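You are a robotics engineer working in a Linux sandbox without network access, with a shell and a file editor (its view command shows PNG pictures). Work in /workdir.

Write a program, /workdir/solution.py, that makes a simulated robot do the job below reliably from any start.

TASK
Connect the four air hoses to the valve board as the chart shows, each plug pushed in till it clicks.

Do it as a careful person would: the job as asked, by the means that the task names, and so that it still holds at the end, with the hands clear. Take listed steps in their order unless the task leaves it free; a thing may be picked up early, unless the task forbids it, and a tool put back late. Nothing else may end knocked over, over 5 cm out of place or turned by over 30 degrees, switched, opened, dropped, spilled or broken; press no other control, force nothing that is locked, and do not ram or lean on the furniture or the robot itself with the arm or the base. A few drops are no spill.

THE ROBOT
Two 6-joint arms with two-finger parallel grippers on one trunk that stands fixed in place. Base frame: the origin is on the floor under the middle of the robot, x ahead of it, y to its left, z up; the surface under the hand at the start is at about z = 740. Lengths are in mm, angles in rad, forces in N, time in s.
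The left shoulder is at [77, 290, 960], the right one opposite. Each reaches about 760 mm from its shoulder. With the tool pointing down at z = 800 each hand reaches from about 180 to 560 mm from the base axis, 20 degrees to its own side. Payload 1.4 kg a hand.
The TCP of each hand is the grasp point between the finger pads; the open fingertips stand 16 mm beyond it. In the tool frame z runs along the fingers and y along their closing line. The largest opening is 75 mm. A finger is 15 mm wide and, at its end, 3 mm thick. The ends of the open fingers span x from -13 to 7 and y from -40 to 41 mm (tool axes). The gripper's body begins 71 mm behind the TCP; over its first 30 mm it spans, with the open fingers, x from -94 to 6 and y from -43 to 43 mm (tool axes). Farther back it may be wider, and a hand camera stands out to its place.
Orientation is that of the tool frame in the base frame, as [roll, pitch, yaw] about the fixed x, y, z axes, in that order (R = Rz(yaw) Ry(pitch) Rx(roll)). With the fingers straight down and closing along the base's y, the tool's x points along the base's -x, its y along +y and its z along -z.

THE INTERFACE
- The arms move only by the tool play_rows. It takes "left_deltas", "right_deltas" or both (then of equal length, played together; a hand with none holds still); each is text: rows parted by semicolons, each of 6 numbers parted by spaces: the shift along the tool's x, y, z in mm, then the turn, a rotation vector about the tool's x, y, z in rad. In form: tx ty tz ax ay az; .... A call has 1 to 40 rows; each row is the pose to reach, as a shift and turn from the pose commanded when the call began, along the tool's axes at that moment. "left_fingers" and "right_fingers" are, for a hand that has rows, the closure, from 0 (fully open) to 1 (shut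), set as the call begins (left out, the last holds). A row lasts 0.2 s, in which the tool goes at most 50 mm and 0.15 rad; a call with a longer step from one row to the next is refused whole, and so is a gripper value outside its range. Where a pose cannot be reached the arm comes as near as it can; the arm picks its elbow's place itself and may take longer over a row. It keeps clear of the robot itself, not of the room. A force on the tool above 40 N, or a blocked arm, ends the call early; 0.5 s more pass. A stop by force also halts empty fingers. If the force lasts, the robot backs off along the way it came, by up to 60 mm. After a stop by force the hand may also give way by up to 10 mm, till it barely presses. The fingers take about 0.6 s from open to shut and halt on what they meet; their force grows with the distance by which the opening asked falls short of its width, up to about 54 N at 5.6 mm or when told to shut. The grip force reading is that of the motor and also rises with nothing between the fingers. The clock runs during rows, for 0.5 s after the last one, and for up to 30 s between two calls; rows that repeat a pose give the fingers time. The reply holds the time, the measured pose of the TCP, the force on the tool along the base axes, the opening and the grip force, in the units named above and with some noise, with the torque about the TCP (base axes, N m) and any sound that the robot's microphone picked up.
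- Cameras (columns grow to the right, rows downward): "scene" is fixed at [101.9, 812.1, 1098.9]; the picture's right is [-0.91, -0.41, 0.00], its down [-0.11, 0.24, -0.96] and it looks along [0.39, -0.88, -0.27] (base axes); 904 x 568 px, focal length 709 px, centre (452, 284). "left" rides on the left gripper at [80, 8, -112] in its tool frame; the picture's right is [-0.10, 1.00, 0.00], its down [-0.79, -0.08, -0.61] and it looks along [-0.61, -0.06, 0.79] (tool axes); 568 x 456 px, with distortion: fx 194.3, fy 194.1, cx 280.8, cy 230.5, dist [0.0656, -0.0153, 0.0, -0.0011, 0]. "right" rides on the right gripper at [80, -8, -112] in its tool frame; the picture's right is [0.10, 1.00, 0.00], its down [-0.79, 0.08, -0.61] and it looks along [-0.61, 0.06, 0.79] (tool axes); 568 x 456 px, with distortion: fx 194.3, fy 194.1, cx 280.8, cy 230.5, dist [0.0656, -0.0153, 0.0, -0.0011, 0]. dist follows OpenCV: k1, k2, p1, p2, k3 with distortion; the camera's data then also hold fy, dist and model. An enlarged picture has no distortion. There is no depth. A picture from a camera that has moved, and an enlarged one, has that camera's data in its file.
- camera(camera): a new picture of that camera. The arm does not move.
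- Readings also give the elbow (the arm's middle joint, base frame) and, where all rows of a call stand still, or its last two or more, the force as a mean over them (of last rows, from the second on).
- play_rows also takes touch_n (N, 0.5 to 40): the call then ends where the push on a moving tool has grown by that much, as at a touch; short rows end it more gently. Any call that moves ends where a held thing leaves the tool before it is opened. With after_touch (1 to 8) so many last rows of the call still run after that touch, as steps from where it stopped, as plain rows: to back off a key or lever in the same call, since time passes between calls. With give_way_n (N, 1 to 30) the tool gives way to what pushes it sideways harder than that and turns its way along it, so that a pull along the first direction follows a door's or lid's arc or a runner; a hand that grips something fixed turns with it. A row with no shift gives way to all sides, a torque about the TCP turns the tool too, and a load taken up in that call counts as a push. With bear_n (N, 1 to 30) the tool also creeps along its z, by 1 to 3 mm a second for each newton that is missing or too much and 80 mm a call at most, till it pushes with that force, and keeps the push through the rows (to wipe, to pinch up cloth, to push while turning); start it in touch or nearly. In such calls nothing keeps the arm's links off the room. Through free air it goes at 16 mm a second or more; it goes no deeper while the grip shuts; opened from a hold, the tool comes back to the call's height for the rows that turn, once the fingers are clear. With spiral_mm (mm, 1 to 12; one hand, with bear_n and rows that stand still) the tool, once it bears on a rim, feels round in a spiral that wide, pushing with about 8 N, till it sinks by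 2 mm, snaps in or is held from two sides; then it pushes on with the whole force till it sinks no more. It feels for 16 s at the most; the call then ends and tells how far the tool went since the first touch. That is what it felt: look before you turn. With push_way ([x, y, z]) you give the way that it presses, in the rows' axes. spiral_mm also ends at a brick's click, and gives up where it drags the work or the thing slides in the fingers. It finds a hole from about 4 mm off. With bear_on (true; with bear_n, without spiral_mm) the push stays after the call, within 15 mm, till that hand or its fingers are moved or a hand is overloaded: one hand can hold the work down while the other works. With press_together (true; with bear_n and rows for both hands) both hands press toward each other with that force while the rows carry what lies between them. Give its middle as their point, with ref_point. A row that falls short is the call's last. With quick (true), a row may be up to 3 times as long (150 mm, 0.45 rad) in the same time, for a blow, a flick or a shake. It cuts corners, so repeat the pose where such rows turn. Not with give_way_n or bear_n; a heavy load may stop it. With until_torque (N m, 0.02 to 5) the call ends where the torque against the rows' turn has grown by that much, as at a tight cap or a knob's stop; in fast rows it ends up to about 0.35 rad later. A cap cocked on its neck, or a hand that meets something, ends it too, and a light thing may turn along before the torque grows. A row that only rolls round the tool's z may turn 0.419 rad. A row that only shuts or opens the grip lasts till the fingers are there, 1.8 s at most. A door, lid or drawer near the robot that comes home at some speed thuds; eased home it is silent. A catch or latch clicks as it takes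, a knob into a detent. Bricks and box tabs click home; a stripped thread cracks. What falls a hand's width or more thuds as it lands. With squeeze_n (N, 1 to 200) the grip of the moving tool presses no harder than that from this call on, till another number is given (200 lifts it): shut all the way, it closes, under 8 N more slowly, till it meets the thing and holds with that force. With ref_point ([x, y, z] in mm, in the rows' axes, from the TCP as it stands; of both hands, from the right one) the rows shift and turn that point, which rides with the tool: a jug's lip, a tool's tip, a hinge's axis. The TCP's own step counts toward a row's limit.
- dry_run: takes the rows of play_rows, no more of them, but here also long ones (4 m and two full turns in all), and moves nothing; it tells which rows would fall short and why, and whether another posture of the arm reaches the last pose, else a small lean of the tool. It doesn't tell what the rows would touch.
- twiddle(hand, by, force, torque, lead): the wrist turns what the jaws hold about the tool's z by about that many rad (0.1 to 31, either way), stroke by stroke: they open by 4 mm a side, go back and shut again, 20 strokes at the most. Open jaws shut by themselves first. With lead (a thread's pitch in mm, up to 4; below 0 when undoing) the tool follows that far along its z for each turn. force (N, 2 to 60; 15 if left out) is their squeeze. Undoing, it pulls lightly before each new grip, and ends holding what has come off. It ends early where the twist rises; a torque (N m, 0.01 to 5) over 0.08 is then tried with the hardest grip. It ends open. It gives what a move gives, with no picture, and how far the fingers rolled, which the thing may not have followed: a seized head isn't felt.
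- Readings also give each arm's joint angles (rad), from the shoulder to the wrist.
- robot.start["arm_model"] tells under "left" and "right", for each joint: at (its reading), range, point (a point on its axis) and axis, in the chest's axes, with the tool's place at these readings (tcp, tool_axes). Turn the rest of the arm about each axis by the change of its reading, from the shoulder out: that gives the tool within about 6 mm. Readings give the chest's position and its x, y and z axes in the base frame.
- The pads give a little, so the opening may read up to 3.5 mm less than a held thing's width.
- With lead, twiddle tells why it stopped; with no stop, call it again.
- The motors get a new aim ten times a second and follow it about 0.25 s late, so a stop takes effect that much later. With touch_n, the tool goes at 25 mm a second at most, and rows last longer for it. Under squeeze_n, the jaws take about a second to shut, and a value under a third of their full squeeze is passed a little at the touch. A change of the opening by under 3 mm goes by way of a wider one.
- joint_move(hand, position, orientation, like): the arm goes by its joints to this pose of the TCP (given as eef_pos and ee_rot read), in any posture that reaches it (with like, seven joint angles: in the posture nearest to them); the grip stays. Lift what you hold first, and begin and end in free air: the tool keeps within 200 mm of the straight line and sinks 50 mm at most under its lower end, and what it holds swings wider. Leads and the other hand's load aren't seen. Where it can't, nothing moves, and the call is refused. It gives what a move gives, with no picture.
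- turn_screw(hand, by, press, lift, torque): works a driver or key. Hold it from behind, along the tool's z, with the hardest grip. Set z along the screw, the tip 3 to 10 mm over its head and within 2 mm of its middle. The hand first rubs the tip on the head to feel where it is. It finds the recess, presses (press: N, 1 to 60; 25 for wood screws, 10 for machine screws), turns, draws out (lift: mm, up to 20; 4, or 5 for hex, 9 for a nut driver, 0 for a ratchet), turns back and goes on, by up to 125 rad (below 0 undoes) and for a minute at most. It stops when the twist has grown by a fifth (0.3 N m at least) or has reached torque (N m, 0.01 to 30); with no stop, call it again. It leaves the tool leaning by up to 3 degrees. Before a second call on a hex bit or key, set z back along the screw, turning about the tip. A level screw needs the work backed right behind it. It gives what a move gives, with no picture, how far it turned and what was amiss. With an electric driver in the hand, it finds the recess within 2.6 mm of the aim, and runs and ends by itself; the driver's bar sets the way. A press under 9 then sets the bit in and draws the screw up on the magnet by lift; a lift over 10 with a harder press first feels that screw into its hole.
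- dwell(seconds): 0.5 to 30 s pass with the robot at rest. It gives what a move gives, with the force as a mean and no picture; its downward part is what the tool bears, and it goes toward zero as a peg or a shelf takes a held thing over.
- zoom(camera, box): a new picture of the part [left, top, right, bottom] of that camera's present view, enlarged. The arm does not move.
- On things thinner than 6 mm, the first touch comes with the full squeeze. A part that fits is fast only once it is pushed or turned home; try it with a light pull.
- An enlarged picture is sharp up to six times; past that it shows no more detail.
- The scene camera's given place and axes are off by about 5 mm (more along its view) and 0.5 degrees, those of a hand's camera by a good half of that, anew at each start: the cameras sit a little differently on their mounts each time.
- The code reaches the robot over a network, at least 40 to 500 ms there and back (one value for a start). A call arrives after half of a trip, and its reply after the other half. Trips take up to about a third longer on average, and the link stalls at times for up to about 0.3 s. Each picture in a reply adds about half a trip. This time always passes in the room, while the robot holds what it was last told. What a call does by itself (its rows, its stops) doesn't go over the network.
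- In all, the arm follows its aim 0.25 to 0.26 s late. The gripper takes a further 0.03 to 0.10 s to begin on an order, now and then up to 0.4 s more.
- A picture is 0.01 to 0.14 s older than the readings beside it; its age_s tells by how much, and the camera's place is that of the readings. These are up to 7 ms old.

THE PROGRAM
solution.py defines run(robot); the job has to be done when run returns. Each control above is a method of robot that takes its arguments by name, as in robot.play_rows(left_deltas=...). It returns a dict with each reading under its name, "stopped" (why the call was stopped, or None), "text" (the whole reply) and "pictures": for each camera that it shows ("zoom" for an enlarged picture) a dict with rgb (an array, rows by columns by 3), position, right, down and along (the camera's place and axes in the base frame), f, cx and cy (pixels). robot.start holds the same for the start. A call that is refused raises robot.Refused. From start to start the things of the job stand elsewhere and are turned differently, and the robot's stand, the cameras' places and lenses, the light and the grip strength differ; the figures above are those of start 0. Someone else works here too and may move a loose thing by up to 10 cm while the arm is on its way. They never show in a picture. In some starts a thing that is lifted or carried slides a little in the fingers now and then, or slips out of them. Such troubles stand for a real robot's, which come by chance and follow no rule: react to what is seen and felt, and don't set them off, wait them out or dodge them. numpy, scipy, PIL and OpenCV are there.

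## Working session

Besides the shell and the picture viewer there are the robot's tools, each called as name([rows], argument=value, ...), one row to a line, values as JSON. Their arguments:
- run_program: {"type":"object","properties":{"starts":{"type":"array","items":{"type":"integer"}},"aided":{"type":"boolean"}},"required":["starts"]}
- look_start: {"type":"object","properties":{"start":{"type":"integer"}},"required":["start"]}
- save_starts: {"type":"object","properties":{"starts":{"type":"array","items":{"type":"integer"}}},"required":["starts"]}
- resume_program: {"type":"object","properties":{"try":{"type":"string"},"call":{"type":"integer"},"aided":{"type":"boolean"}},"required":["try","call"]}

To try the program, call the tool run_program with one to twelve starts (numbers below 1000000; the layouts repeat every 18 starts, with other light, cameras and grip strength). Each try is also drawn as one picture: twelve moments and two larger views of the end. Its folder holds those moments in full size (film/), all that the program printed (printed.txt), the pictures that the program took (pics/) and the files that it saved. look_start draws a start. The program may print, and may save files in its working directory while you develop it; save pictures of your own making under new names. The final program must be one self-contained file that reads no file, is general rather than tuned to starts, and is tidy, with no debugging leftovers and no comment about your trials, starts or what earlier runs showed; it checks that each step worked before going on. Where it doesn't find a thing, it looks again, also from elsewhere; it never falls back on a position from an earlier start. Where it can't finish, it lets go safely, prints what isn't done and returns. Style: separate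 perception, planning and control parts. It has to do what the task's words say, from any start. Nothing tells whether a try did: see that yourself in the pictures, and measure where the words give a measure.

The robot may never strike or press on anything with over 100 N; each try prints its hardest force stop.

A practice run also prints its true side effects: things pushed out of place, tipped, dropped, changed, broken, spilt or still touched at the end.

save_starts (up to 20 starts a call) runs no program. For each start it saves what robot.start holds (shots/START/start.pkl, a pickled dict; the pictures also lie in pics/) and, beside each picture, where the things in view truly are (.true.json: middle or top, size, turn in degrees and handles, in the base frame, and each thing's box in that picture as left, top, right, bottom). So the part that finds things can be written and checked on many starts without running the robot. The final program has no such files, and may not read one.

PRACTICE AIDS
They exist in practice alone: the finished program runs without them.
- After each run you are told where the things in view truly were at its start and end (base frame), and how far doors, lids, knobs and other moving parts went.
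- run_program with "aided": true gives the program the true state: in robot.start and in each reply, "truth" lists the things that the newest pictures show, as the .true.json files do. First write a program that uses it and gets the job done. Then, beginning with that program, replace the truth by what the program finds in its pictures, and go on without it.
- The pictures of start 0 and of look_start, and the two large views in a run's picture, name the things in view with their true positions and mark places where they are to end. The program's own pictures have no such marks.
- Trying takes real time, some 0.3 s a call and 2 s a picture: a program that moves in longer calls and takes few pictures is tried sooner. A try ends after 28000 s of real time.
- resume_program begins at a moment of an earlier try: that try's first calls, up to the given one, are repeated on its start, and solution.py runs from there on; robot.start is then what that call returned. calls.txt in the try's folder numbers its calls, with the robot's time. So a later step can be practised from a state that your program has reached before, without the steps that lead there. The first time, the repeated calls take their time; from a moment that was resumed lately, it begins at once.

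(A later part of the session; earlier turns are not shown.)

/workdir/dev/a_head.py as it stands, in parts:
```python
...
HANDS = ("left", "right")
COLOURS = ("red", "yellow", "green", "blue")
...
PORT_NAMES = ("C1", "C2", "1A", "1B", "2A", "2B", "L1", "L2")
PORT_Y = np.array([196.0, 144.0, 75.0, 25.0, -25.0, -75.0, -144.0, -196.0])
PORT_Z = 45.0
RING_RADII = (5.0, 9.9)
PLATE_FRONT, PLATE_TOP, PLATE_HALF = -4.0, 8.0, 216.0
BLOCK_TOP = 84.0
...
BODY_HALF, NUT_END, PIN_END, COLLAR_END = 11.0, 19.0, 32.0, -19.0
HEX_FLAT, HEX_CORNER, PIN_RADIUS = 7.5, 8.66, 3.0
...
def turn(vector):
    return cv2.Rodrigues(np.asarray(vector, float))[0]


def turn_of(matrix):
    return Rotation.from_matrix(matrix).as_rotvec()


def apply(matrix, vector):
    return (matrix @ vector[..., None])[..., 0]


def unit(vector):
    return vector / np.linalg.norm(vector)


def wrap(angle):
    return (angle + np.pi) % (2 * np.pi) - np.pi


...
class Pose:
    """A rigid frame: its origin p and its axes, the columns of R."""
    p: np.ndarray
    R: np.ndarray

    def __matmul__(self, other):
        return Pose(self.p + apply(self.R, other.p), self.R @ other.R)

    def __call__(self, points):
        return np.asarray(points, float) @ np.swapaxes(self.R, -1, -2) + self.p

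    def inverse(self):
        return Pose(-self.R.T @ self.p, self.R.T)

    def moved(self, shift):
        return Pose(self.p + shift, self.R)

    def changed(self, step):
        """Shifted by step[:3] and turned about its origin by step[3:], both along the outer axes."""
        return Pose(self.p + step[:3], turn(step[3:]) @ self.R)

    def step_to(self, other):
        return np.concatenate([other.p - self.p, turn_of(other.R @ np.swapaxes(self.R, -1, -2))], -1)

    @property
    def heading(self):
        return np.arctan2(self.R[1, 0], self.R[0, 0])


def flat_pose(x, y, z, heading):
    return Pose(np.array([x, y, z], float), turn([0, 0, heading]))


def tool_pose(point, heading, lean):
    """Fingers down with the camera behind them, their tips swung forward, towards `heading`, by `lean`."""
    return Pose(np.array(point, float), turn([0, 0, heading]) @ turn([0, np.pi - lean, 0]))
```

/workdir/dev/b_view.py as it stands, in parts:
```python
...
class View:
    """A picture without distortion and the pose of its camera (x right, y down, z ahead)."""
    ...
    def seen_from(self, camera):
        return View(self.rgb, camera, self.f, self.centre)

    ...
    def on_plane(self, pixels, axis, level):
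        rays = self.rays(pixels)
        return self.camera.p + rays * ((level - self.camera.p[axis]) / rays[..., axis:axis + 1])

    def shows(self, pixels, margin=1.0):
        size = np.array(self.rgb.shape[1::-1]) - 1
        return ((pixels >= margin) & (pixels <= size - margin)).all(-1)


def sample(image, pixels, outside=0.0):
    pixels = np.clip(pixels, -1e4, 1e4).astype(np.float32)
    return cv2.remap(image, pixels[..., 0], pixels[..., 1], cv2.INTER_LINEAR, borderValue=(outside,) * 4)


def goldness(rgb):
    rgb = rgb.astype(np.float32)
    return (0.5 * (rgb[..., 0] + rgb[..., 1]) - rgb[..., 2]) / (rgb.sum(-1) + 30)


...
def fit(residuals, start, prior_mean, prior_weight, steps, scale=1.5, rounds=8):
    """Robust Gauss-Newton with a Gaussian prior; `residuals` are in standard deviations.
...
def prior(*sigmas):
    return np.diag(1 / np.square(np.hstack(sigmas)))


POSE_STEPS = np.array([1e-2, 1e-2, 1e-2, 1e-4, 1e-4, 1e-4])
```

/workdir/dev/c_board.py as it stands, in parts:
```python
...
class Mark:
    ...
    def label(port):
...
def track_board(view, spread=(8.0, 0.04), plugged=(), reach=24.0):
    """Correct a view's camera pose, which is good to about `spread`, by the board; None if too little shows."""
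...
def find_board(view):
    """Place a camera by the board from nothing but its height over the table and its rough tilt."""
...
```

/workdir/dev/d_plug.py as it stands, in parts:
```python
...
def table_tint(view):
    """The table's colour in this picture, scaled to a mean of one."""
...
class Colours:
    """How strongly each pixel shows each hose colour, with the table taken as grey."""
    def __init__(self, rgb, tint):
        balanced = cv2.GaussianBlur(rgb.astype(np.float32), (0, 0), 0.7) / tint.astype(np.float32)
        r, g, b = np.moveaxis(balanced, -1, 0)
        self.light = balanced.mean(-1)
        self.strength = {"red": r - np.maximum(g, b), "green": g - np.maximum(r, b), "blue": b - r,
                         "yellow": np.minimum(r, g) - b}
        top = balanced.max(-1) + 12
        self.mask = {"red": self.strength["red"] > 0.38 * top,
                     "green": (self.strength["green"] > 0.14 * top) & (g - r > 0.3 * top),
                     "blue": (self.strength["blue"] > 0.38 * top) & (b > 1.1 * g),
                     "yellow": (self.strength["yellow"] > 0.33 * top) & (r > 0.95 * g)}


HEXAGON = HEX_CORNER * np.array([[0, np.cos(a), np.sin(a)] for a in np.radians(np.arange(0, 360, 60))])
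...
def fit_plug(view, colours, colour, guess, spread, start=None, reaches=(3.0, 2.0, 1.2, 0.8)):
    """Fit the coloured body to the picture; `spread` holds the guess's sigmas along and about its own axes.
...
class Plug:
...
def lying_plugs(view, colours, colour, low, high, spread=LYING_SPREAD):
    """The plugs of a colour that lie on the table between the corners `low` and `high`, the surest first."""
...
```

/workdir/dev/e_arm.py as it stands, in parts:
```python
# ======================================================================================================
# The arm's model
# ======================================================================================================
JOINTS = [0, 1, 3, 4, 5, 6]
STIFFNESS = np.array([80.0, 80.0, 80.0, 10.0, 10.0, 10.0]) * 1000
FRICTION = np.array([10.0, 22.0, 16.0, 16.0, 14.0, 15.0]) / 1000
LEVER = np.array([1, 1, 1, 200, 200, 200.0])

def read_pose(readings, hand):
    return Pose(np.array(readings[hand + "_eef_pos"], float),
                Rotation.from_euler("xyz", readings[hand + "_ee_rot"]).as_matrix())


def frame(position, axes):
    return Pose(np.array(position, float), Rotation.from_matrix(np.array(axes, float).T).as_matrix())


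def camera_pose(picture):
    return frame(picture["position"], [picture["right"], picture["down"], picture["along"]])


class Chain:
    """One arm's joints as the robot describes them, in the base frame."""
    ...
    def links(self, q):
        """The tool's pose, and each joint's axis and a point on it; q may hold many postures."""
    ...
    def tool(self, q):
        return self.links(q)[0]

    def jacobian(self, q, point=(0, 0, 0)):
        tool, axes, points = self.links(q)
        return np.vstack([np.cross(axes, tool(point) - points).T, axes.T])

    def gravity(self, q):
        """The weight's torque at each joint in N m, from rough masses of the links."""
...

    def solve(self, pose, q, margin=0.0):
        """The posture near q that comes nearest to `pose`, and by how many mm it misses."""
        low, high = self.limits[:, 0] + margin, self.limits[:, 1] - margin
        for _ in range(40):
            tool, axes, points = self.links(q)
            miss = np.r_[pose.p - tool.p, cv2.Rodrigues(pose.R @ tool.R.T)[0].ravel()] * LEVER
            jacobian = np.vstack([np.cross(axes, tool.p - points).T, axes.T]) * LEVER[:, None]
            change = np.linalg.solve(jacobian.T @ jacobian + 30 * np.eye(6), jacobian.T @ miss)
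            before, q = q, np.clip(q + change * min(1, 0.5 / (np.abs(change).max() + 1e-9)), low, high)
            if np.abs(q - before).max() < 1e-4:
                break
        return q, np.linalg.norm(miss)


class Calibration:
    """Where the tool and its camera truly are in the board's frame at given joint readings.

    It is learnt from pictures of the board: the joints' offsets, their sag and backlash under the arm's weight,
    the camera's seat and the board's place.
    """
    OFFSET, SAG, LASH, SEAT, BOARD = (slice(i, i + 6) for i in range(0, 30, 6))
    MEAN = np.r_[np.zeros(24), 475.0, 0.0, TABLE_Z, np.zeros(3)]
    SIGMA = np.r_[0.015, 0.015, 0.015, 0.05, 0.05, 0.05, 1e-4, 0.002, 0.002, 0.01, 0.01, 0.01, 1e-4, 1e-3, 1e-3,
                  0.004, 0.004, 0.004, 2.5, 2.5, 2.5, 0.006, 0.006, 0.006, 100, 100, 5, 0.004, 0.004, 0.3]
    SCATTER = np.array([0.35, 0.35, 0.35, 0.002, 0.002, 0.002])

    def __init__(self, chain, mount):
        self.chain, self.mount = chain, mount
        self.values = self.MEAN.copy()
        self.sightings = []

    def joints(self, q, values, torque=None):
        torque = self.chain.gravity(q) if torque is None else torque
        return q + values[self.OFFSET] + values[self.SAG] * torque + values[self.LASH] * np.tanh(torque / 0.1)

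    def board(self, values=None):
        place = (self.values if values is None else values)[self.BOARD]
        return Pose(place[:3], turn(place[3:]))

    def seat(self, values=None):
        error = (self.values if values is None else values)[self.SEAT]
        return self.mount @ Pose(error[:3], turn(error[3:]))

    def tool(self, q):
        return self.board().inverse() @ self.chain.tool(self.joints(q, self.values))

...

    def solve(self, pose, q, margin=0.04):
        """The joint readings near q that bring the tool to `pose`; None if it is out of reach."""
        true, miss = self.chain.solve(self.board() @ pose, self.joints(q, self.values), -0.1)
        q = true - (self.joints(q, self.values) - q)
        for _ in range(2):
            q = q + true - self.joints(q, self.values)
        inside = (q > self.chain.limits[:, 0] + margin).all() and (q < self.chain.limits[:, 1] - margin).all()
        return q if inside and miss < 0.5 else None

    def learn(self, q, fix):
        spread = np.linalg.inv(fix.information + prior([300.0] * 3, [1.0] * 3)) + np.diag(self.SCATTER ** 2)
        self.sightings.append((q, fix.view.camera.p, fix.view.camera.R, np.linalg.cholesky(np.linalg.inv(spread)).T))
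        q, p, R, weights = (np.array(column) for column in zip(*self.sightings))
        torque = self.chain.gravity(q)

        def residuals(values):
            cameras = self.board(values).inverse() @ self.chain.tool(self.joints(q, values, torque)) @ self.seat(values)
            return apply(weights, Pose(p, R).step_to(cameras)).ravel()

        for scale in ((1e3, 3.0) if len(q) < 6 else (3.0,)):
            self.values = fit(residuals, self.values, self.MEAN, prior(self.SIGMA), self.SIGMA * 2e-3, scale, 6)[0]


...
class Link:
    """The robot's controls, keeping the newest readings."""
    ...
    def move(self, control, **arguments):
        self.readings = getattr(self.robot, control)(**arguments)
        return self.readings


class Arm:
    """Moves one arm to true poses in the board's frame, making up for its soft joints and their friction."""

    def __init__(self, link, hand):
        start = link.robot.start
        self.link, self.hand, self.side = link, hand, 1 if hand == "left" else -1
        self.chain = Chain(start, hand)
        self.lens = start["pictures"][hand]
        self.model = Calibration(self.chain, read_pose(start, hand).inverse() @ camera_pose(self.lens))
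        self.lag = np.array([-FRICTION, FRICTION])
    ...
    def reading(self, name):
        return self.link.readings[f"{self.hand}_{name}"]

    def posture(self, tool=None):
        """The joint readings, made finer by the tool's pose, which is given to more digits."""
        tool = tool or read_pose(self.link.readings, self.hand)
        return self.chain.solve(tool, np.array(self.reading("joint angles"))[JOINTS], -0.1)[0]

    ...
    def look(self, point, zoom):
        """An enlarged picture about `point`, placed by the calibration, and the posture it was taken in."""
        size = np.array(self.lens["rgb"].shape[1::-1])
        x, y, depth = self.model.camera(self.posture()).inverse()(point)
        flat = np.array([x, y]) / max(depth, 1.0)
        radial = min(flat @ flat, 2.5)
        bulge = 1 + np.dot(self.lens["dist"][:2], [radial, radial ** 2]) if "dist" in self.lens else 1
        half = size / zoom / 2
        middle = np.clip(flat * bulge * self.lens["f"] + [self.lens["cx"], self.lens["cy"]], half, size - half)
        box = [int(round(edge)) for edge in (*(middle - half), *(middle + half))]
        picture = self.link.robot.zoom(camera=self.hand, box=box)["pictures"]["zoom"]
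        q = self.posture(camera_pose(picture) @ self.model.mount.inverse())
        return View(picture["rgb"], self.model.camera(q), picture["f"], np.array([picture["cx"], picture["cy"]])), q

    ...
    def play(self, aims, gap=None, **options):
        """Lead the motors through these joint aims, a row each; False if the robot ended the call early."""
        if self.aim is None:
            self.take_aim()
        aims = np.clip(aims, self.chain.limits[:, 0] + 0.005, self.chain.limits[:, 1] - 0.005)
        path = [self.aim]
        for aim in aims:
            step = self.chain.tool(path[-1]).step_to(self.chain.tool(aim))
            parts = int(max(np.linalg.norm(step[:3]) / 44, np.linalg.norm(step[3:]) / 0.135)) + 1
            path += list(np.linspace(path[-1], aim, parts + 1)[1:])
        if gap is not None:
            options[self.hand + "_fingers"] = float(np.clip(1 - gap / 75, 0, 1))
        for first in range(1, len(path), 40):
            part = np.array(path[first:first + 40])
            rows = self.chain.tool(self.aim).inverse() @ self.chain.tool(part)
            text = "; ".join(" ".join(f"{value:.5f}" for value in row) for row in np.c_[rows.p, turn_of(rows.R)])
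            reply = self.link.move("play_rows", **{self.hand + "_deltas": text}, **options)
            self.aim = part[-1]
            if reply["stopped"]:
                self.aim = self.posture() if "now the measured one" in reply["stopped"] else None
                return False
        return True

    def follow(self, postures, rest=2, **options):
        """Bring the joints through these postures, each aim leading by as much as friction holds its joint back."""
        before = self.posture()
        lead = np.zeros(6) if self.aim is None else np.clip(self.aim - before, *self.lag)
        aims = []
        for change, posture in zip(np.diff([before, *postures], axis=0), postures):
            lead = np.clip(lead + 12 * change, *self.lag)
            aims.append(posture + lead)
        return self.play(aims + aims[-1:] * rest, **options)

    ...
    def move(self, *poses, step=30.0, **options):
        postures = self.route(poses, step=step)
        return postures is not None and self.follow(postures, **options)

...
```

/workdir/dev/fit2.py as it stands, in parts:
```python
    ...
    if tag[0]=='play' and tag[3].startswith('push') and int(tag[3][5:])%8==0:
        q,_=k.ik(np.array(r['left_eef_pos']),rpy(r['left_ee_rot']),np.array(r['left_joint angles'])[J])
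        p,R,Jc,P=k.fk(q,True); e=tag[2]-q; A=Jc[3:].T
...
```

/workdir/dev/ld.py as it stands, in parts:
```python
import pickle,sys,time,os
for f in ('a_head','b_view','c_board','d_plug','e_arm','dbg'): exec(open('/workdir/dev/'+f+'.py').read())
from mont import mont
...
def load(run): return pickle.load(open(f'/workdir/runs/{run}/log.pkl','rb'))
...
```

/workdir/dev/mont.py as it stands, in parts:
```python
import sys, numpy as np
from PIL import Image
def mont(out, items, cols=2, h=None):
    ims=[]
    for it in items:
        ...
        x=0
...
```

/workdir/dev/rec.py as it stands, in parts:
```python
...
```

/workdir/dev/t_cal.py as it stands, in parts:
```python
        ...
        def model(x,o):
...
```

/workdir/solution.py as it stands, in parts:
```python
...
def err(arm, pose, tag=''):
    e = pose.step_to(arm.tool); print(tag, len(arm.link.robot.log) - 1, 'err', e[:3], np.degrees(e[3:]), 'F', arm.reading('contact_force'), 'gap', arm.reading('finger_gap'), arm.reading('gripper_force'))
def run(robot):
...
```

```bash
cd /workdir/dev; sed -i 's/^BODY_HALF, NUT_END, PIN_END, COLLAR_END = .*/BODY_HALF, NUT_END, PIN_END, COLLAR_END = 10.85, 18.3, 31.3, -19.5/; s/^HEX_FLAT, HEX_CORNER, PIN_RADIUS = .*/HEX_FLAT, HEX_CORNER = 7.25, 8.37/' a_head.py
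sed -i 's/0.004, 0.004, 0.004, 2.5, 2.5, 2.5, 0.006, 0.006, 0.006, 100, 100, 5, 0.004, 0.004, 0.3\]/0.004, 0.004, 0.004, 2.5, 2.5, 4.0, 0.006, 0.006, 0.006, 100, 100, 6, 0.01, 0.01, 0.3]/' e_arm.py
cat > p5.py <<'E'
def body(robot):
    link = Link(robot); L, R = Arm(link, 'left'), Arm(link, 'right'); rng = np.random.default_rng(1); data = []
    L.move(tool_pose([-200, 400, 260], 0, 0)); arm = R
    for k, y in enumerate((75, -50, -196)):
        base = tool_pose([-60, y, 90], 0, np.radians(35)); arm.move(base, gap=0)
        for i in range(45):
            size = (2, 4, 8)[i % 3]
            want = arm.tool.moved(rng.normal(0, size, 3) / 1.5 + 0.3 * (base.p - arm.tool.p)); want.R = base.R
            q0, a0 = arm.posture(), arm.aim.copy(); q = arm.model.solve(want, q0)
            arm.follow([q], rest=3); data.append((k, q0, a0, q, arm.aim.copy(), arm.posture(), arm.tool.p - want.p))
    pickle.dump(data, open('fr.pkl', 'wb'))
E
cat a_head.py b_view.py c_board.py d_plug.py e_arm.py rec.py pc.py p5.py > ../solution.py
```

```text
(no output)
```

run_program(starts=[3,25], aided=true)

```text
start 3: the program ran to its end; ended at 219 s after 141 calls; force stops 0; side effects: none; picture: runs/011_start3/film.png
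truly, at the start (base frame, mm): blue air hose middle [362.0, 95.0, 743.0]; blue hose plug middle [324.0, 272.0, 747.0], turned 97.0 degrees; blue hose plug middle [385.0, -84.0, 747.0], turned 81.0 degrees; red air hose middle [291.0, 40.0, 743.0]; red hose plug middle [278.0, 220.0, 747.0], turned 96.0 degrees; red hose plug middle [303.0, -140.0, 747.0], turned 77.0 degrees; yellow air hose middle [346.0, -52.0, 743.0]; yellow hose plug middle [333.0, 128.0, 747.0], turned 84.0 degrees; yellow hose plug middle [359.0, -232.0, 747.0], turned 83.0 degrees; green air hose middle [408.0, -16.0, 743.0]; green hose plug middle [388.0, 163.0, 747.0], turned 92.0 degrees; green hose plug middle [428.0, -196.0, 747.0], turned 97.0 degrees; blue handle middle [311.0, -345.0, 757.0], turned 84.0 degrees; yellow handle middle [347.0, -345.0, 757.0], turned 84.0 degrees; black handle middle [383.0, -345.0, 757.0], turned 84.0 degrees; red handle middle [419.0, -345.0, 757.0], turned 84.0 degrees
truly, at the end (base frame, mm): blue air hose middle [362.0, 95.0, 743.0]; blue hose plug middle [324.0, 272.0, 747.0], turned 97.0 degrees; blue hose plug middle [385.0, -84.0, 747.0], turned 81.0 degrees; red air hose middle [291.0, 40.0, 743.0]; red hose plug middle [278.0, 220.0, 747.0], turned 96.0 degrees; red hose plug middle [303.0, -140.0, 747.0], turned 77.0 degrees; yellow air hose middle [346.0, -52.0, 743.0]; yellow hose plug middle [333.0, 128.0, 747.0], turned 84.0 degrees; yellow hose plug middle [359.0, -232.0, 747.0], turned 83.0 degrees; green air hose middle [408.0, -16.0, 743.0]; green hose plug middle [388.0, 163.0, 747.0], turned 92.0 degrees; green hose plug middle [428.0, -196.0, 747.0], turned 97.0 degrees; red handle middle [419.0, -345.0, 757.0], turned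 84.0 degrees; black handle middle [383.0, -345.0, 757.0], turned 84.0 degrees; handle board middle [383.0, -345.0, 745.0], turned -90.0 degrees; green handle middle [455.0, -345.0, 757.0], turned 84.0 degrees

start 25: the program ran to its end; ended at 227 s after 141 calls; force stops 0; side effects: none; picture: runs/011_start25/film.png
truly, at the start (base frame, mm): blue air hose middle [394.0, -48.0, 743.0]; blue hose plug middle [396.0, 133.0, 747.0], turned 81.0 degrees; blue hose plug middle [392.0, -228.0, 747.0], turned 79.0 degrees; red air hose middle [283.0, -34.0, 743.0]; red hose plug middle [284.0, 146.0, 747.0], turned 91.0 degrees; red hose plug middle [283.0, -215.0, 747.0], turned 73.0 degrees; yellow air hose middle [365.0, 36.0, 743.0]; yellow hose plug middle [377.0, 216.0, 747.0], turned 77.0 degrees; yellow hose plug middle [354.0, -144.0, 747.0], turned 75.0 degrees; green air hose middle [432.0, 44.0, 743.0]; green hose plug middle [439.0, 224.0, 747.0], turned 73.0 degrees; green hose plug middle [424.0, -137.0, 747.0], turned 86.0 degrees; blue handle middle [311.0, -345.0, 757.0], turned 84.0 degrees; yellow handle middle [347.0, -345.0, 757.0], turned 84.0 degrees; black handle middle [383.0, -345.0, 757.0], turned 84.0 degrees; red handle middle [419.0, -345.0, 757.0], turned 84.0 degrees
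truly, at the end (base frame, mm): blue air hose middle [394.0, -48.0, 743.0]; blue hose plug middle [396.0, 133.0, 747.0], turned 81.0 degrees; blue hose plug middle [392.0, -228.0, 747.0], turned 79.0 degrees; red air hose middle [283.0, -34.0, 743.0]; red hose plug middle [284.0, 146.0, 747.0], turned 91.0 degrees; red hose plug middle [283.0, -215.0, 747.0], turned 73.0 degrees; yellow air hose middle [365.0, 36.0, 743.0]; yellow hose plug middle [377.0, 216.0, 747.0], turned 77.0 degrees; yellow hose plug middle [354.0, -144.0, 747.0], turned 75.0 degrees; green air hose middle [432.0, 44.0, 743.0]; green hose plug middle [439.0, 224.0, 747.0], turned 73.0 degrees; green hose plug middle [424.0, -137.0, 747.0], turned 86.0 degrees; red handle middle [419.0, -345.0, 757.0], turned 84.0 degrees; black handle middle [383.0, -345.0, 757.0], turned 84.0 degrees; handle board middle [383.0, -345.0, 745.0], turned -90.0 degrees; green handle middle [455.0, -345.0, 757.0], turned 84.0 degrees
```

```bash
cd /workdir/dev; python3 - <<'E'
import pickle,numpy as np
np.set_printoptions(precision=1,suppress=True,linewidth=200)
for run in ('011_start3','011_start25'):
    D=pickle.load(open(f'../runs/{run}/fr.pkl','rb'))
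    k,q0,a0,q,a,q1,e=[np.array(c) for c in zip(*D)]
    print(run)
    for kk in range(3):
        m=k==kk; print(' pose',kk,'tip rms by size',[np.sqrt((e[m][i::3]**2).mean(0)) for i in range(3)])
        for j in range(6):
            d=(q1-q0)[m,j]*1000; lag=(a-q1)[m,j]*1000; s=''
            for lo,hi in ((-99,-8),(-8,-1.5),(1.5,8),(8,99)):
                mm=(d>lo)&(d<hi); s+=' | %2d %6.1f±%.1f'%(mm.sum(),lag[mm].mean(),lag[mm].std()) if mm.sum() else ' |  0           '
            st=np.abs(d)<1.; print('  J',j+1,s,'| stuck max',lag[st].min().round(),lag[st].max().round()) if st.any() else print('  J',j+1,s)
E
```

```text
011_start3
 pose 0 tip rms by size [array([1.3, 2.3, 3.4]), array([1.7, 1.6, 3.8]), array([2.1, 1.6, 4.2])]
  J 1  |  7   -6.8±2.1 | 11   -6.3±3.7 | 18    7.7±2.4 |  4    7.2±2.0 | stuck max -6.0 5.0
  J 2  |  3  -31.2±2.4 | 12  -27.0±8.4 |  7   25.6±1.8 |  6   25.3±1.1 | stuck max -36.0 27.0
  J 3  | 10  -19.8±2.4 | 14  -19.4±6.2 |  1   22.0±0.0 | 13   13.1±3.8 | stuck max -25.0 19.0
  J 4  | 14  -12.7±4.3 |  5  -17.1±2.4 |  4   15.4±3.8 | 19   12.9±6.1 | stuck max -20.0 28.0
  J 5  |  1  -10.2±0.0 |  9   -5.0±12.8 | 14   15.1±4.1 |  0            | stuck max -16.0 21.0
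  J 6  |  9  -11.2±2.3 | 10  -11.1±6.7 | 10   14.0±2.8 | 12   11.5±2.9 | stuck max -17.0 -2.0
 pose 1 tip rms by size [array([2.1, 1.8, 2.7]), array([1.6, 1.6, 2. ]), array([2.2, 1.3, 1.9])]
  J 1  | 10   -9.4±1.2 | 13   -8.2±2.8 |  9    6.1±2.4 | 11    6.6±2.2 | stuck max 5.0 5.0
  J 2  |  6  -26.1±1.7 | 13  -25.4±2.9 |  8   16.7±16.7 |  6   21.9±1.2 | stuck max -28.0 23.0
  J 3  | 11  -19.9±3.9 | 10  -18.5±3.5 |  4   -1.6±14.7 | 12   13.8±4.4 | stuck max -26.0 -8.0
  J 4  | 14  -17.2±4.7 |  7  -14.6±5.5 |  5   15.2±5.2 | 15   11.5±4.4 | stuck max -18.0 20.0
  J 5  |  3  -14.0±0.8 | 10  -11.9±3.3 | 12   13.2±6.1 |  3   13.1±3.2 | stuck max -16.0 21.0
  J 6  | 10  -14.8±1.7 | 11  -13.4±1.2 |  8   11.0±4.7 | 10   12.2±2.4 | stuck max -17.0 -5.0
 pose 2 tip rms by size [array([2.7, 1.4, 2.5]), array([2.5, 1. , 1.7]), array([2.4, 1.4, 1.9])]
  J 1  | 10   -9.9±1.9 | 12   -9.2±1.7 |  7    6.2±3.1 | 12    7.1±1.6 | stuck max 2.0 2.0
  J 2  | 16  -19.6±2.7 |  6  -20.5±1.2 |  2   16.1±8.8 | 18   19.8±1.8 | stuck max -9.0 -3.0
  J 3  |  7  -22.3±3.1 | 13  -22.1±4.6 |  2   -2.0±2.0 | 12   12.2±3.3 | stuck max -27.0 11.0
  J 4  | 14  -15.6±3.7 |  7  -12.0±12.9 |  5   16.0±1.5 | 13   13.2±3.4 | stuck max -22.0 13.0
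  J 5  |  2  -14.2±5.2 | 14  -12.4±4.3 | 18   13.2±7.0 |  2   14.3±3.1 | stuck max -16.0 -0.0
  J 6  |  7  -16.0±1.9 | 16  -15.1±3.5 |  7    2.4±10.4 | 12   10.6±2.5 | stuck max -19.0 -3.0
011_start25
 pose 0 tip rms by size [array([1.3, 2.2, 3.5]), array([1.7, 1.7, 4.7]), array([1.5, 1.7, 4.4])]
  J 1  |  6   -7.4±1.4 | 10   -6.3±3.5 | 18    7.7±2.7 |  3    7.7±0.8 | stuck max -11.0 10.0
  J 2  |  4  -33.8±1.2 | 12  -28.1±5.6 |  6   26.3±2.2 |  6   25.6±1.6 | stuck max -34.0 27.0
  J 3  | 13  -19.6±3.9 |  8  -18.9±4.8 |  4    5.5±17.6 | 15   12.4±5.4 | stuck max -29.0 -19.0
  J 4  | 19  -13.7±4.5 |  4   -7.7±14.1 |  3   14.3±1.7 | 18   15.6±4.0
  J 5  |  5   -8.6±2.4 |  6   -8.4±3.6 | 22   14.2±3.0 |  0            | stuck max 2.0 19.0
  J 6  | 13  -10.6±2.7 |  8  -12.3±2.4 |  9    9.3±5.6 | 13   10.4±2.8 | stuck max -6.0 -6.0
 pose 1 tip rms by size [array([2.2, 2.1, 3.4]), array([1.7, 1.3, 2.7]), array([2.1, 1. , 2.6])]
  J 1  |  8   -9.4±0.8 | 15   -8.8±2.7 |  6    6.7±1.9 | 12    7.3±1.7 | stuck max -11.0 -11.0
  J 2  |  5  -29.2±2.0 | 17  -26.1±5.1 |  6   20.2±7.5 |  7   22.0±3.2 | stuck max -30.0 -6.0
  J 3  |  9  -17.7±3.9 | 13  -18.6±2.7 |  0            | 15   11.7±3.8 | stuck max -22.0 17.0
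  J 4  | 16  -15.2±4.7 |  5  -15.8±4.9 |  9   14.8±1.8 | 12   11.7±4.9 | stuck max -19.0 10.0
  J 5  |  7   -9.1±1.5 | 10  -11.4±3.1 | 15   11.7±5.4 |  5   12.2±0.8 | stuck max -7.0 11.0
  J 6  | 17  -11.0±2.6 |  5  -12.8±3.6 |  6   10.4±2.6 | 16    9.0±1.7 | stuck max -10.0 -10.0
 pose 2 tip rms by size [array([1.8, 0.8, 2.1]), array([1.9, 1.2, 2.2]), array([1.8, 0.5, 1.9])]
  J 1  | 10   -9.4±2.2 | 10   -9.0±1.6 |  7    8.3±2.1 | 12    7.0±2.6 | stuck max -11.0 5.0
  J 2  | 15  -23.6±2.6 |  7  -25.1±2.1 |  3   20.4±0.1 | 15   17.2±2.0 | stuck max -25.0 -22.0
  J 3  | 11  -19.2±2.4 | 10  -15.6±11.1 |  3   14.1±0.5 | 14   12.5±2.9 | stuck max -23.0 -9.0
  J 4  | 13  -14.3±2.8 | 11  -12.6±11.4 |  9   15.1±3.6 | 10   14.6±2.7 | stuck max -22.0 -22.0
  J 5  | 11   -9.1±2.4 | 11  -10.5±4.8 |  6   12.3±3.4 | 13   10.2±3.1 | stuck max -4.0 17.0
  J 6  | 10  -11.7±2.5 |  9  -13.3±2.6 |  6    6.6±11.0 | 13    9.6±2.4 | stuck max -10.0 4.0
```

```bash
cd /workdir/dev; python3 - <<'E'
exec(open('ld.py').read())
st=pickle.load(open('../shots/3/start.pkl','rb')); ch=Chain(st,'right')
D=pickle.load(open('../runs/011_start3/fr.pkl','rb'))
for i in (0,45,90): print(D[i][1],ch.gravity(D[i][1]))
# lags after long moves in run 008
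L=load('008_start18'); ch=Chain(L[0][2],'right'); cmd=None; qp=None
for i,(n,kw,r) in enumerate(L[:58]):
    if n=='joint_move' and kw['hand']=='right': cmd=Pose(np.array(kw['position']),Rotation.from_euler('xyz',kw['orientation']).as_matrix())
    if n=='play_rows' and 'right_deltas' in kw:
        v=np.array(kw['right_deltas'].split(';')[-1].split(),float); cmd=cmd@Pose(v[:3],turn(v[3:]))
        q=ch.solve(read_pose(r,'right'),np.array(r['right_joint angles'])[JOINTS],-.1)[0]; a=ch.solve(cmd,q,-.1)[0]
        print(i,((a-q)*1000).round(0),ch.gravity(q)[1:4])
im=L[66][2]['pictures']['scene']['rgb']; im2=L[84][2]['pictures']['scene']['rgb']
mont('../tmp/m.png',[cv2.resize(np.clip((x[0:330,230:600]/255.)**.6*255,0,255).astype(np.uint8),None,fx=2,fy=2,interpolation=cv2.INTER_CUBIC) for x in (im,im2)],2)
E
```

```text
[0.91 0.81 1.34 0.59 2.03 0.8 ] [ 0.   11.66  5.57  0.79 -0.22  0.  ]
[0.7  0.48 1.91 0.27 1.95 0.6 ] [ 0.    9.04  5.15  0.91 -0.18  0.  ]
[0.33 0.23 2.29 0.04 1.76 0.28] [ 0.    6.82  4.9   1.06 -0.08  0.  ]
4 [  3.  13.  16. -10.  14.  14.] [8.39 5.64 0.64]
8 [  8. -20.  15. -16.  22.  -9.] [7.15 5.76 0.92]
12 [-12. -14.  18.  19. -18. -23.] [3.9  5.81 1.1 ]
16 [  7.  24. -23.  12.  22.  15.] [11.84  5.28  0.22]
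20 [ -3. -22.   6.  -5. -14. -16.] [7.32 5.28 0.97]
24 [  5.  25. -21.  13.  19.  13.] [10.97  5.65  0.78]
28 [ -7.  23. -20.  16. -11. -15.] [10.65  5.25  0.46]
32 [  2.  21. -23.  15.  20.  18.] [11.52  4.97 -0.08]
36 [ -5. -15. -25.  13. -17. -12.] [7.68 5.13 0.09]
40 [ -6.  14.  14. -15. -16. -16.] [7.2  5.4  1.02]
44 [  3.  29. -32.  21.  13.  15.] [10.46  5.5   0.44]
48 [ -6.  21. -17.   9. -14. -11.] [11.11  5.65  0.75]
49 [  6.  16.  13. -20. -21. -13.] [11.57  5.47  0.78]
51 [  3.  22.   7. -10.  11.   7.] [11.63  5.28  0.84]
53 [ -8.  32.  16. -29.  -8. -18.] [11.71  5.11  0.84]
55 [ -5.  31.  15. -17.  -2. -15.] [11.72  5.11  0.85]
56 [ 10. -36. -19.  15.  17.  -6.] [11.51  5.42  0.82]
```

View /workdir/tmp/m.png

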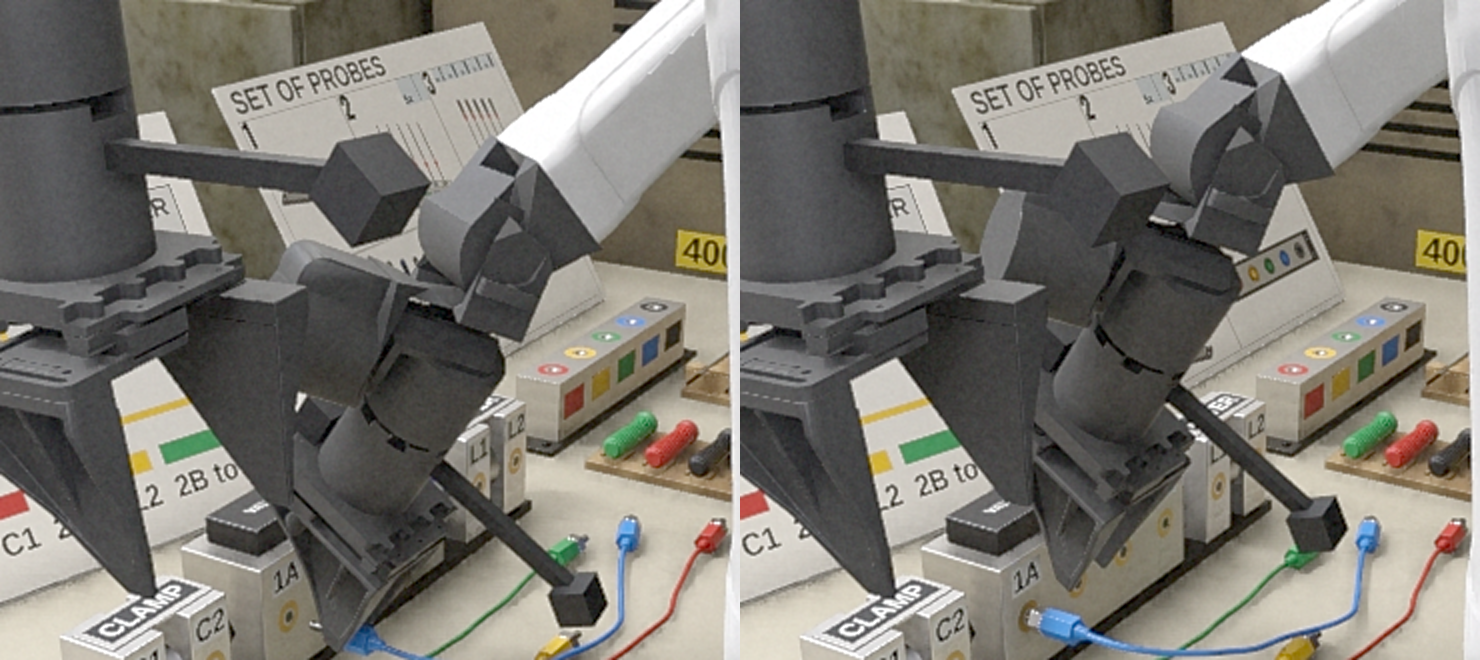

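```bash
cd /workdir/dev; python3 - <<'E'
s=open('a_head.py').read()
s=s.replace('''    def inverse(self):
        return Pose(-self.R.T @ self.p, self.R.T)
''','''    def __getitem__(self, index):
        return Pose(self.p[index], self.R[index])

    def inverse(self):
        back = np.swapaxes(self.R, -1, -2)
        return Pose(-apply(back, self.p), back)
''')
s=s.replace('''    """A rigid frame: its origin p and its axes, the columns of R."""''','''    """A rigid frame, or a row of them: its origin p and its axes, the columns of R."""''')
s=s.replace('''        return np.arctan2(self.R[1, 0], self.R[0, 0])

''','''        return np.arctan2(self.R[..., 1, 0], self.R[..., 0, 0])

    def levelled(self):
        return flat_pose(*self.p, self.heading)


def stack(poses):
    return Pose(np.array([pose.p for pose in poses]), np.array([pose.R for pose in poses]))

''')
s=s.replace('''HEX_FLAT, HEX_CORNER = 7.25, 8.37
''','''HEX_FLAT, HEX_CORNER = 7.25, 8.37
PIN_TIP = np.array([PIN_END, 0, 0])
HOSE_SPAN = 290.0  # from a port to the other plug of its hose, when the hose is drawn out

# The hand in the tool's frame: for each depth along the fingers, how far a finger reaches along -x and how thick it is.
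FINGER_DEPTHS = (-71.0, -54.0, -40.0, -16.0, 0.0, 16.0)
FINGER_FRONTS = (-94.0, -75.0, -48.0, -27.0, -15.0, -4.0)
FINGER_THICKNESS = (29.0, 22.0, 16.0, 6.6, 4.5, 2.5)
FINGER_TIP = np.array([7.0, 0.0, 16.0])
CAMERA_MIDDLE, CAMERA_HALF = np.array([86.0, 0.0, -120.0]), np.array([15.0, 22.0, 15.0])
FULL_GAP = 75.0
''')
s=s.replace('''def tool_pose(point''','''def port_point(port):
    return np.array([0.0, PORT_Y[port], PORT_Z])


def plug_at_port(port, depth):
    """A plug in line with a port, its pin's tip `depth` beyond the mouth."""
    return flat_pose(depth - PIN_END, PORT_Y[port], PORT_Z, 0)


def tool_pose(point''')
s=s.replace('''PIN_TIP = np.array([PIN_END, 0, 0])''','''PIN_TIP, SEATED_DEPTH = np.array([PIN_END, 0, 0]), 12.5''')
open('a_head.py','w').write(s)

s=open('e_arm.py').read()
a=s.index('    def solve(self, pose, q, margin=0.0):'); b=s.index('class Calibration')
s=s[:a]+'''    def solve(self, pose, q, low=-np.inf, high=np.inf):
        """The posture near q and within the bounds that comes nearest to `pose`, and by how many mm it misses."""
        q = np.broadcast_to(q, pose.p.shape[:-1] + (6,))
        for _ in range(25):
            tool, axes, points = self.links(q)
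            miss = tool.step_to(pose) * LEVER
            slopes = np.concatenate([np.cross(axes, tool.p[..., None, :] - points), axes], -1) * LEVER
            normal = slopes @ np.swapaxes(slopes, -1, -2) + 30 * np.eye(6)
            change = np.linalg.solve(normal, apply(slopes, miss)[..., None])[..., 0]
            change *= np.minimum(1, 0.5 / (np.abs(change).max(-1, keepdims=True) + 1e-9))
            before, q = q, np.clip(q + change, low, high)
            if np.abs(q - before).max() < 1e-4:
                break
        return q, np.linalg.norm(miss, axis=-1)

    def friction(self, q):
        """By how much each joint stays behind its aim after moving down, and after moving up."""
        band = FRICTION + FRICTION_UNDER_LOAD * np.abs(self.gravity(q))
        return np.array([-band, band]) + FRICTION_BIAS


'''+s[b:]
a=s.index('    def solve(self, pose, q, margin=0.04):'); b=s.index('    def learn(')
s=s[:a]+'''    def solve(self, pose, q, margin=0.035):
        """The joint readings near q that bring the tool nearest to `pose`, and by how many mm it misses."""
        low, high = self.chain.limits.T + [[margin], [-margin]]
        for _ in range(2):
            error = self.joints(q, self.values) - q
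            true, miss = self.chain.solve(self.board() @ pose, q + error, low + error, high + error)
            q = true - error
        return q, miss

'''+s[b:]
s=s.replace('''FRICTION = np.array([10.0, 22.0, 16.0, 16.0, 14.0, 15.0]) / 1000
''','''FRICTION = np.array([7.8, 7.0, 16.0, 14.0, 12.0, 11.5]) / 1000
FRICTION_UNDER_LOAD = np.array([0, 1.8, 0, 0, 0, 0]) / 1000
FRICTION_BIAS = np.array([-0.5, -2.5, -3.5, 0, 0, 0]) / 1000
''')
s=s[:s.index('# ======================================================================================================\n# Control: one arm')]
open('e_arm.py','w').write(s)
E
cat > h_arm.py <<'E'
# ======================================================================================================
# Control: one arm
# ======================================================================================================
class Link:
    """The robot's controls, keeping the newest readings and counting the clicks that were heard."""

    def __init__(self, robot):
        self.robot, self.readings, self.clicks = robot, robot.start, 0

    def call(self, control, **arguments):
        reply = getattr(self.robot, control)(**arguments)
        heard = " ".join(line for line in reply["text"].splitlines() if line.startswith("heard"))
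        self.clicks += "snap" in heard or "click" in heard
        if "left_eef_pos" in reply:
            self.readings = reply
        return reply


class Arm:
    """Moves one arm to true poses in the board's frame, making up for its soft joints and their friction."""

    def __init__(self, link, hand):
        start = link.robot.start
        self.link, self.hand, self.side = link, hand, 1 if hand == "left" else -1
        self.chain = Chain(start, hand)
        self.lens = start["pictures"][hand]
        self.model = Calibration(self.chain, read_pose(start, hand).inverse() @ camera_pose(self.lens))
        self.extra_lag = np.zeros((2, 6))
        self.aim = None

    def reading(self, name):
        return self.link.readings[f"{self.hand}_{name}"]

    def posture(self, tool=None):
        """The joint readings, made finer by the tool's pose, which is given to more digits."""
        tool = tool or read_pose(self.link.readings, self.hand)
        return self.chain.solve(tool, np.array(self.reading("joint angles"))[JOINTS])[0]

    @property
    def tool(self):
        return self.model.tool(self.posture())

    @property
    def holds_plug(self):
        return 11.5 < self.reading("finger_gap") < 17.8

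    def look(self, point, zoom):
        """An enlarged picture about `point`, placed by the calibration, and the posture it was taken in."""
        size = np.array(self.lens["rgb"].shape[1::-1])
        x, y, depth = self.model.camera(self.posture()).inverse()(point)
        flat = np.array([x, y]) / max(depth, 1.0)
        radial = min(flat @ flat, 2.5)
        bulge = 1 + np.dot(self.lens["dist"][:2], [radial, radial ** 2]) if "dist" in self.lens else 1
        half = size / zoom / 2
        middle = np.clip(flat * bulge * self.lens["f"] + [self.lens["cx"], self.lens["cy"]], half, size - half)
        box = [int(round(edge)) for edge in (*(middle - half), *(middle + half))]
        picture = self.link.call("zoom", camera=self.hand, box=box)["pictures"]["zoom"]
        q = self.posture(camera_pose(picture) @ self.model.mount.inverse())
        return View(picture["rgb"], self.model.camera(q), picture["f"], np.array([picture["cx"], picture["cy"]])), q

    def take_aim(self):
        """Make the motors' aim known by setting it to where the arm is."""
        aim = np.clip(self.posture(), *(self.chain.limits.T + [[0.02], [-0.02]]))
        pose = self.chain.tool(aim)
        self.link.call("joint_move", hand=self.hand, position=pose.p.tolist(),
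                       orientation=Rotation.from_matrix(pose.R).as_euler("xyz").tolist(),
                       like=np.insert(aim, 2, 0).tolist())
        self.aim = aim

    def play(self, aims, gap=None):
        """Lead the motors through these joint aims, a row each; False if the robot ended the call early."""
        if self.aim is None:
            self.take_aim()
        path = [self.aim]
        for aim in np.clip(aims, *(self.chain.limits.T + [[0.005], [-0.005]])):
            step = self.chain.tool(path[-1]).step_to(self.chain.tool(aim))
            parts = int(max(np.linalg.norm(step[:3]) / 44, np.linalg.norm(step[3:]) / 0.135)) + 1
            path += list(np.linspace(path[-1], aim, parts + 1)[1:])
        fingers = {} if gap is None else {self.hand + "_fingers": 1 - gap / FULL_GAP}
        for first in range(1, len(path), 40):
            part = np.array(path[first:first + 40])
            rows = self.chain.tool(self.aim).inverse() @ self.chain.tool(part)
            text = "; ".join(" ".join(f"{value:.5f}" for value in row) for row in np.c_[rows.p, turn_of(rows.R)])
            reply = self.link.call("play_rows", **{self.hand + "_deltas": text}, **fingers)
            self.aim = part[-1]
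            if reply["stopped"] or "out of reach" in reply["text"]:
                self.aim = self.posture() if "now the measured one" in reply["text"] else None
                return False
        return True

    def set_gap(self, gap):
        if self.aim is None:
            self.take_aim()
        return self.play([self.aim] * 6, gap)

    def follow(self, postures, gap=None, free=True):
        """Bring the joints through these postures, each aim leading by as much as friction holds its joint back."""
        before = self.posture()
        lag = self.chain.friction(postures[-1]) + self.extra_lag
        lead = np.zeros(6) if self.aim is None else np.clip(self.aim - before, *lag)
        changes, aims = np.diff([before, *postures], axis=0), []
        for change, posture in zip(changes, postures):
            lead = np.clip(lead + 14 * change, *lag)
            aims.append(posture + lead)
        done = self.play(aims + aims[-1:] * 3, gap)
        if done and free and len(postures) < 4:
            after = self.posture()
            moved = np.array([after - before < -0.003, after - before > 0.003]) & (lead == lag)
            self.extra_lag = np.clip(self.extra_lag + 0.25 * moved * (postures[-1] - after), -0.012, 0.012)
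        return done

    def move(self, *poses, step=35.0, **options):
        """Go along straight lines through `poses`; False if they are out of reach or the robot stopped."""
        q = self.posture()
        here, postures = self.model.tool(q), []
        for pose in poses:
            way = here.step_to(pose)
            parts = int(max(np.linalg.norm(way[:3]), 290 * np.linalg.norm(way[3:])) / step) + 1
            for share in np.arange(1, parts + 1) / parts:
                q, miss = self.model.solve(here.changed(way * share), q)
                if miss > 30:
                    return False
                postures.append(q)
            here = pose
        return self.follow(postures, **options)

    def travel(self, pose, height=115.0, **options):
        """Go to `pose` by way of a height at which the fingers pass over everything."""
        ends = [end.moved([0, 0, height - end.p[2]]) for end in (self.tool, pose) if end.p[2] < height - 5]
        return self.move(*ends, pose, **options)

    def settle(self, pose, point, within, tries=6):
        """Bring a point of the tool to where `pose` has it, to `within` along the board's axes if it can."""
        for _ in range(tries):
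            if np.all(np.abs(self.tool(point) - pose(point)) < within):
                break
            if not self.move(pose, step=12.0):
                return False
        return True

    def press(self, pose, point, force):
        """Hold `pose` while a point of the tool pushes with `force`: each aim leads by its joint's torque."""
        q = self.model.solve(pose, self.posture())[0]
        torque = self.chain.jacobian(q, point)[:3].T @ (self.model.board().R @ force)
        return self.play([q + torque / STIFFNESS])


E
cat > d2_sense.py <<'E'
def seated_silhouette(view, port):
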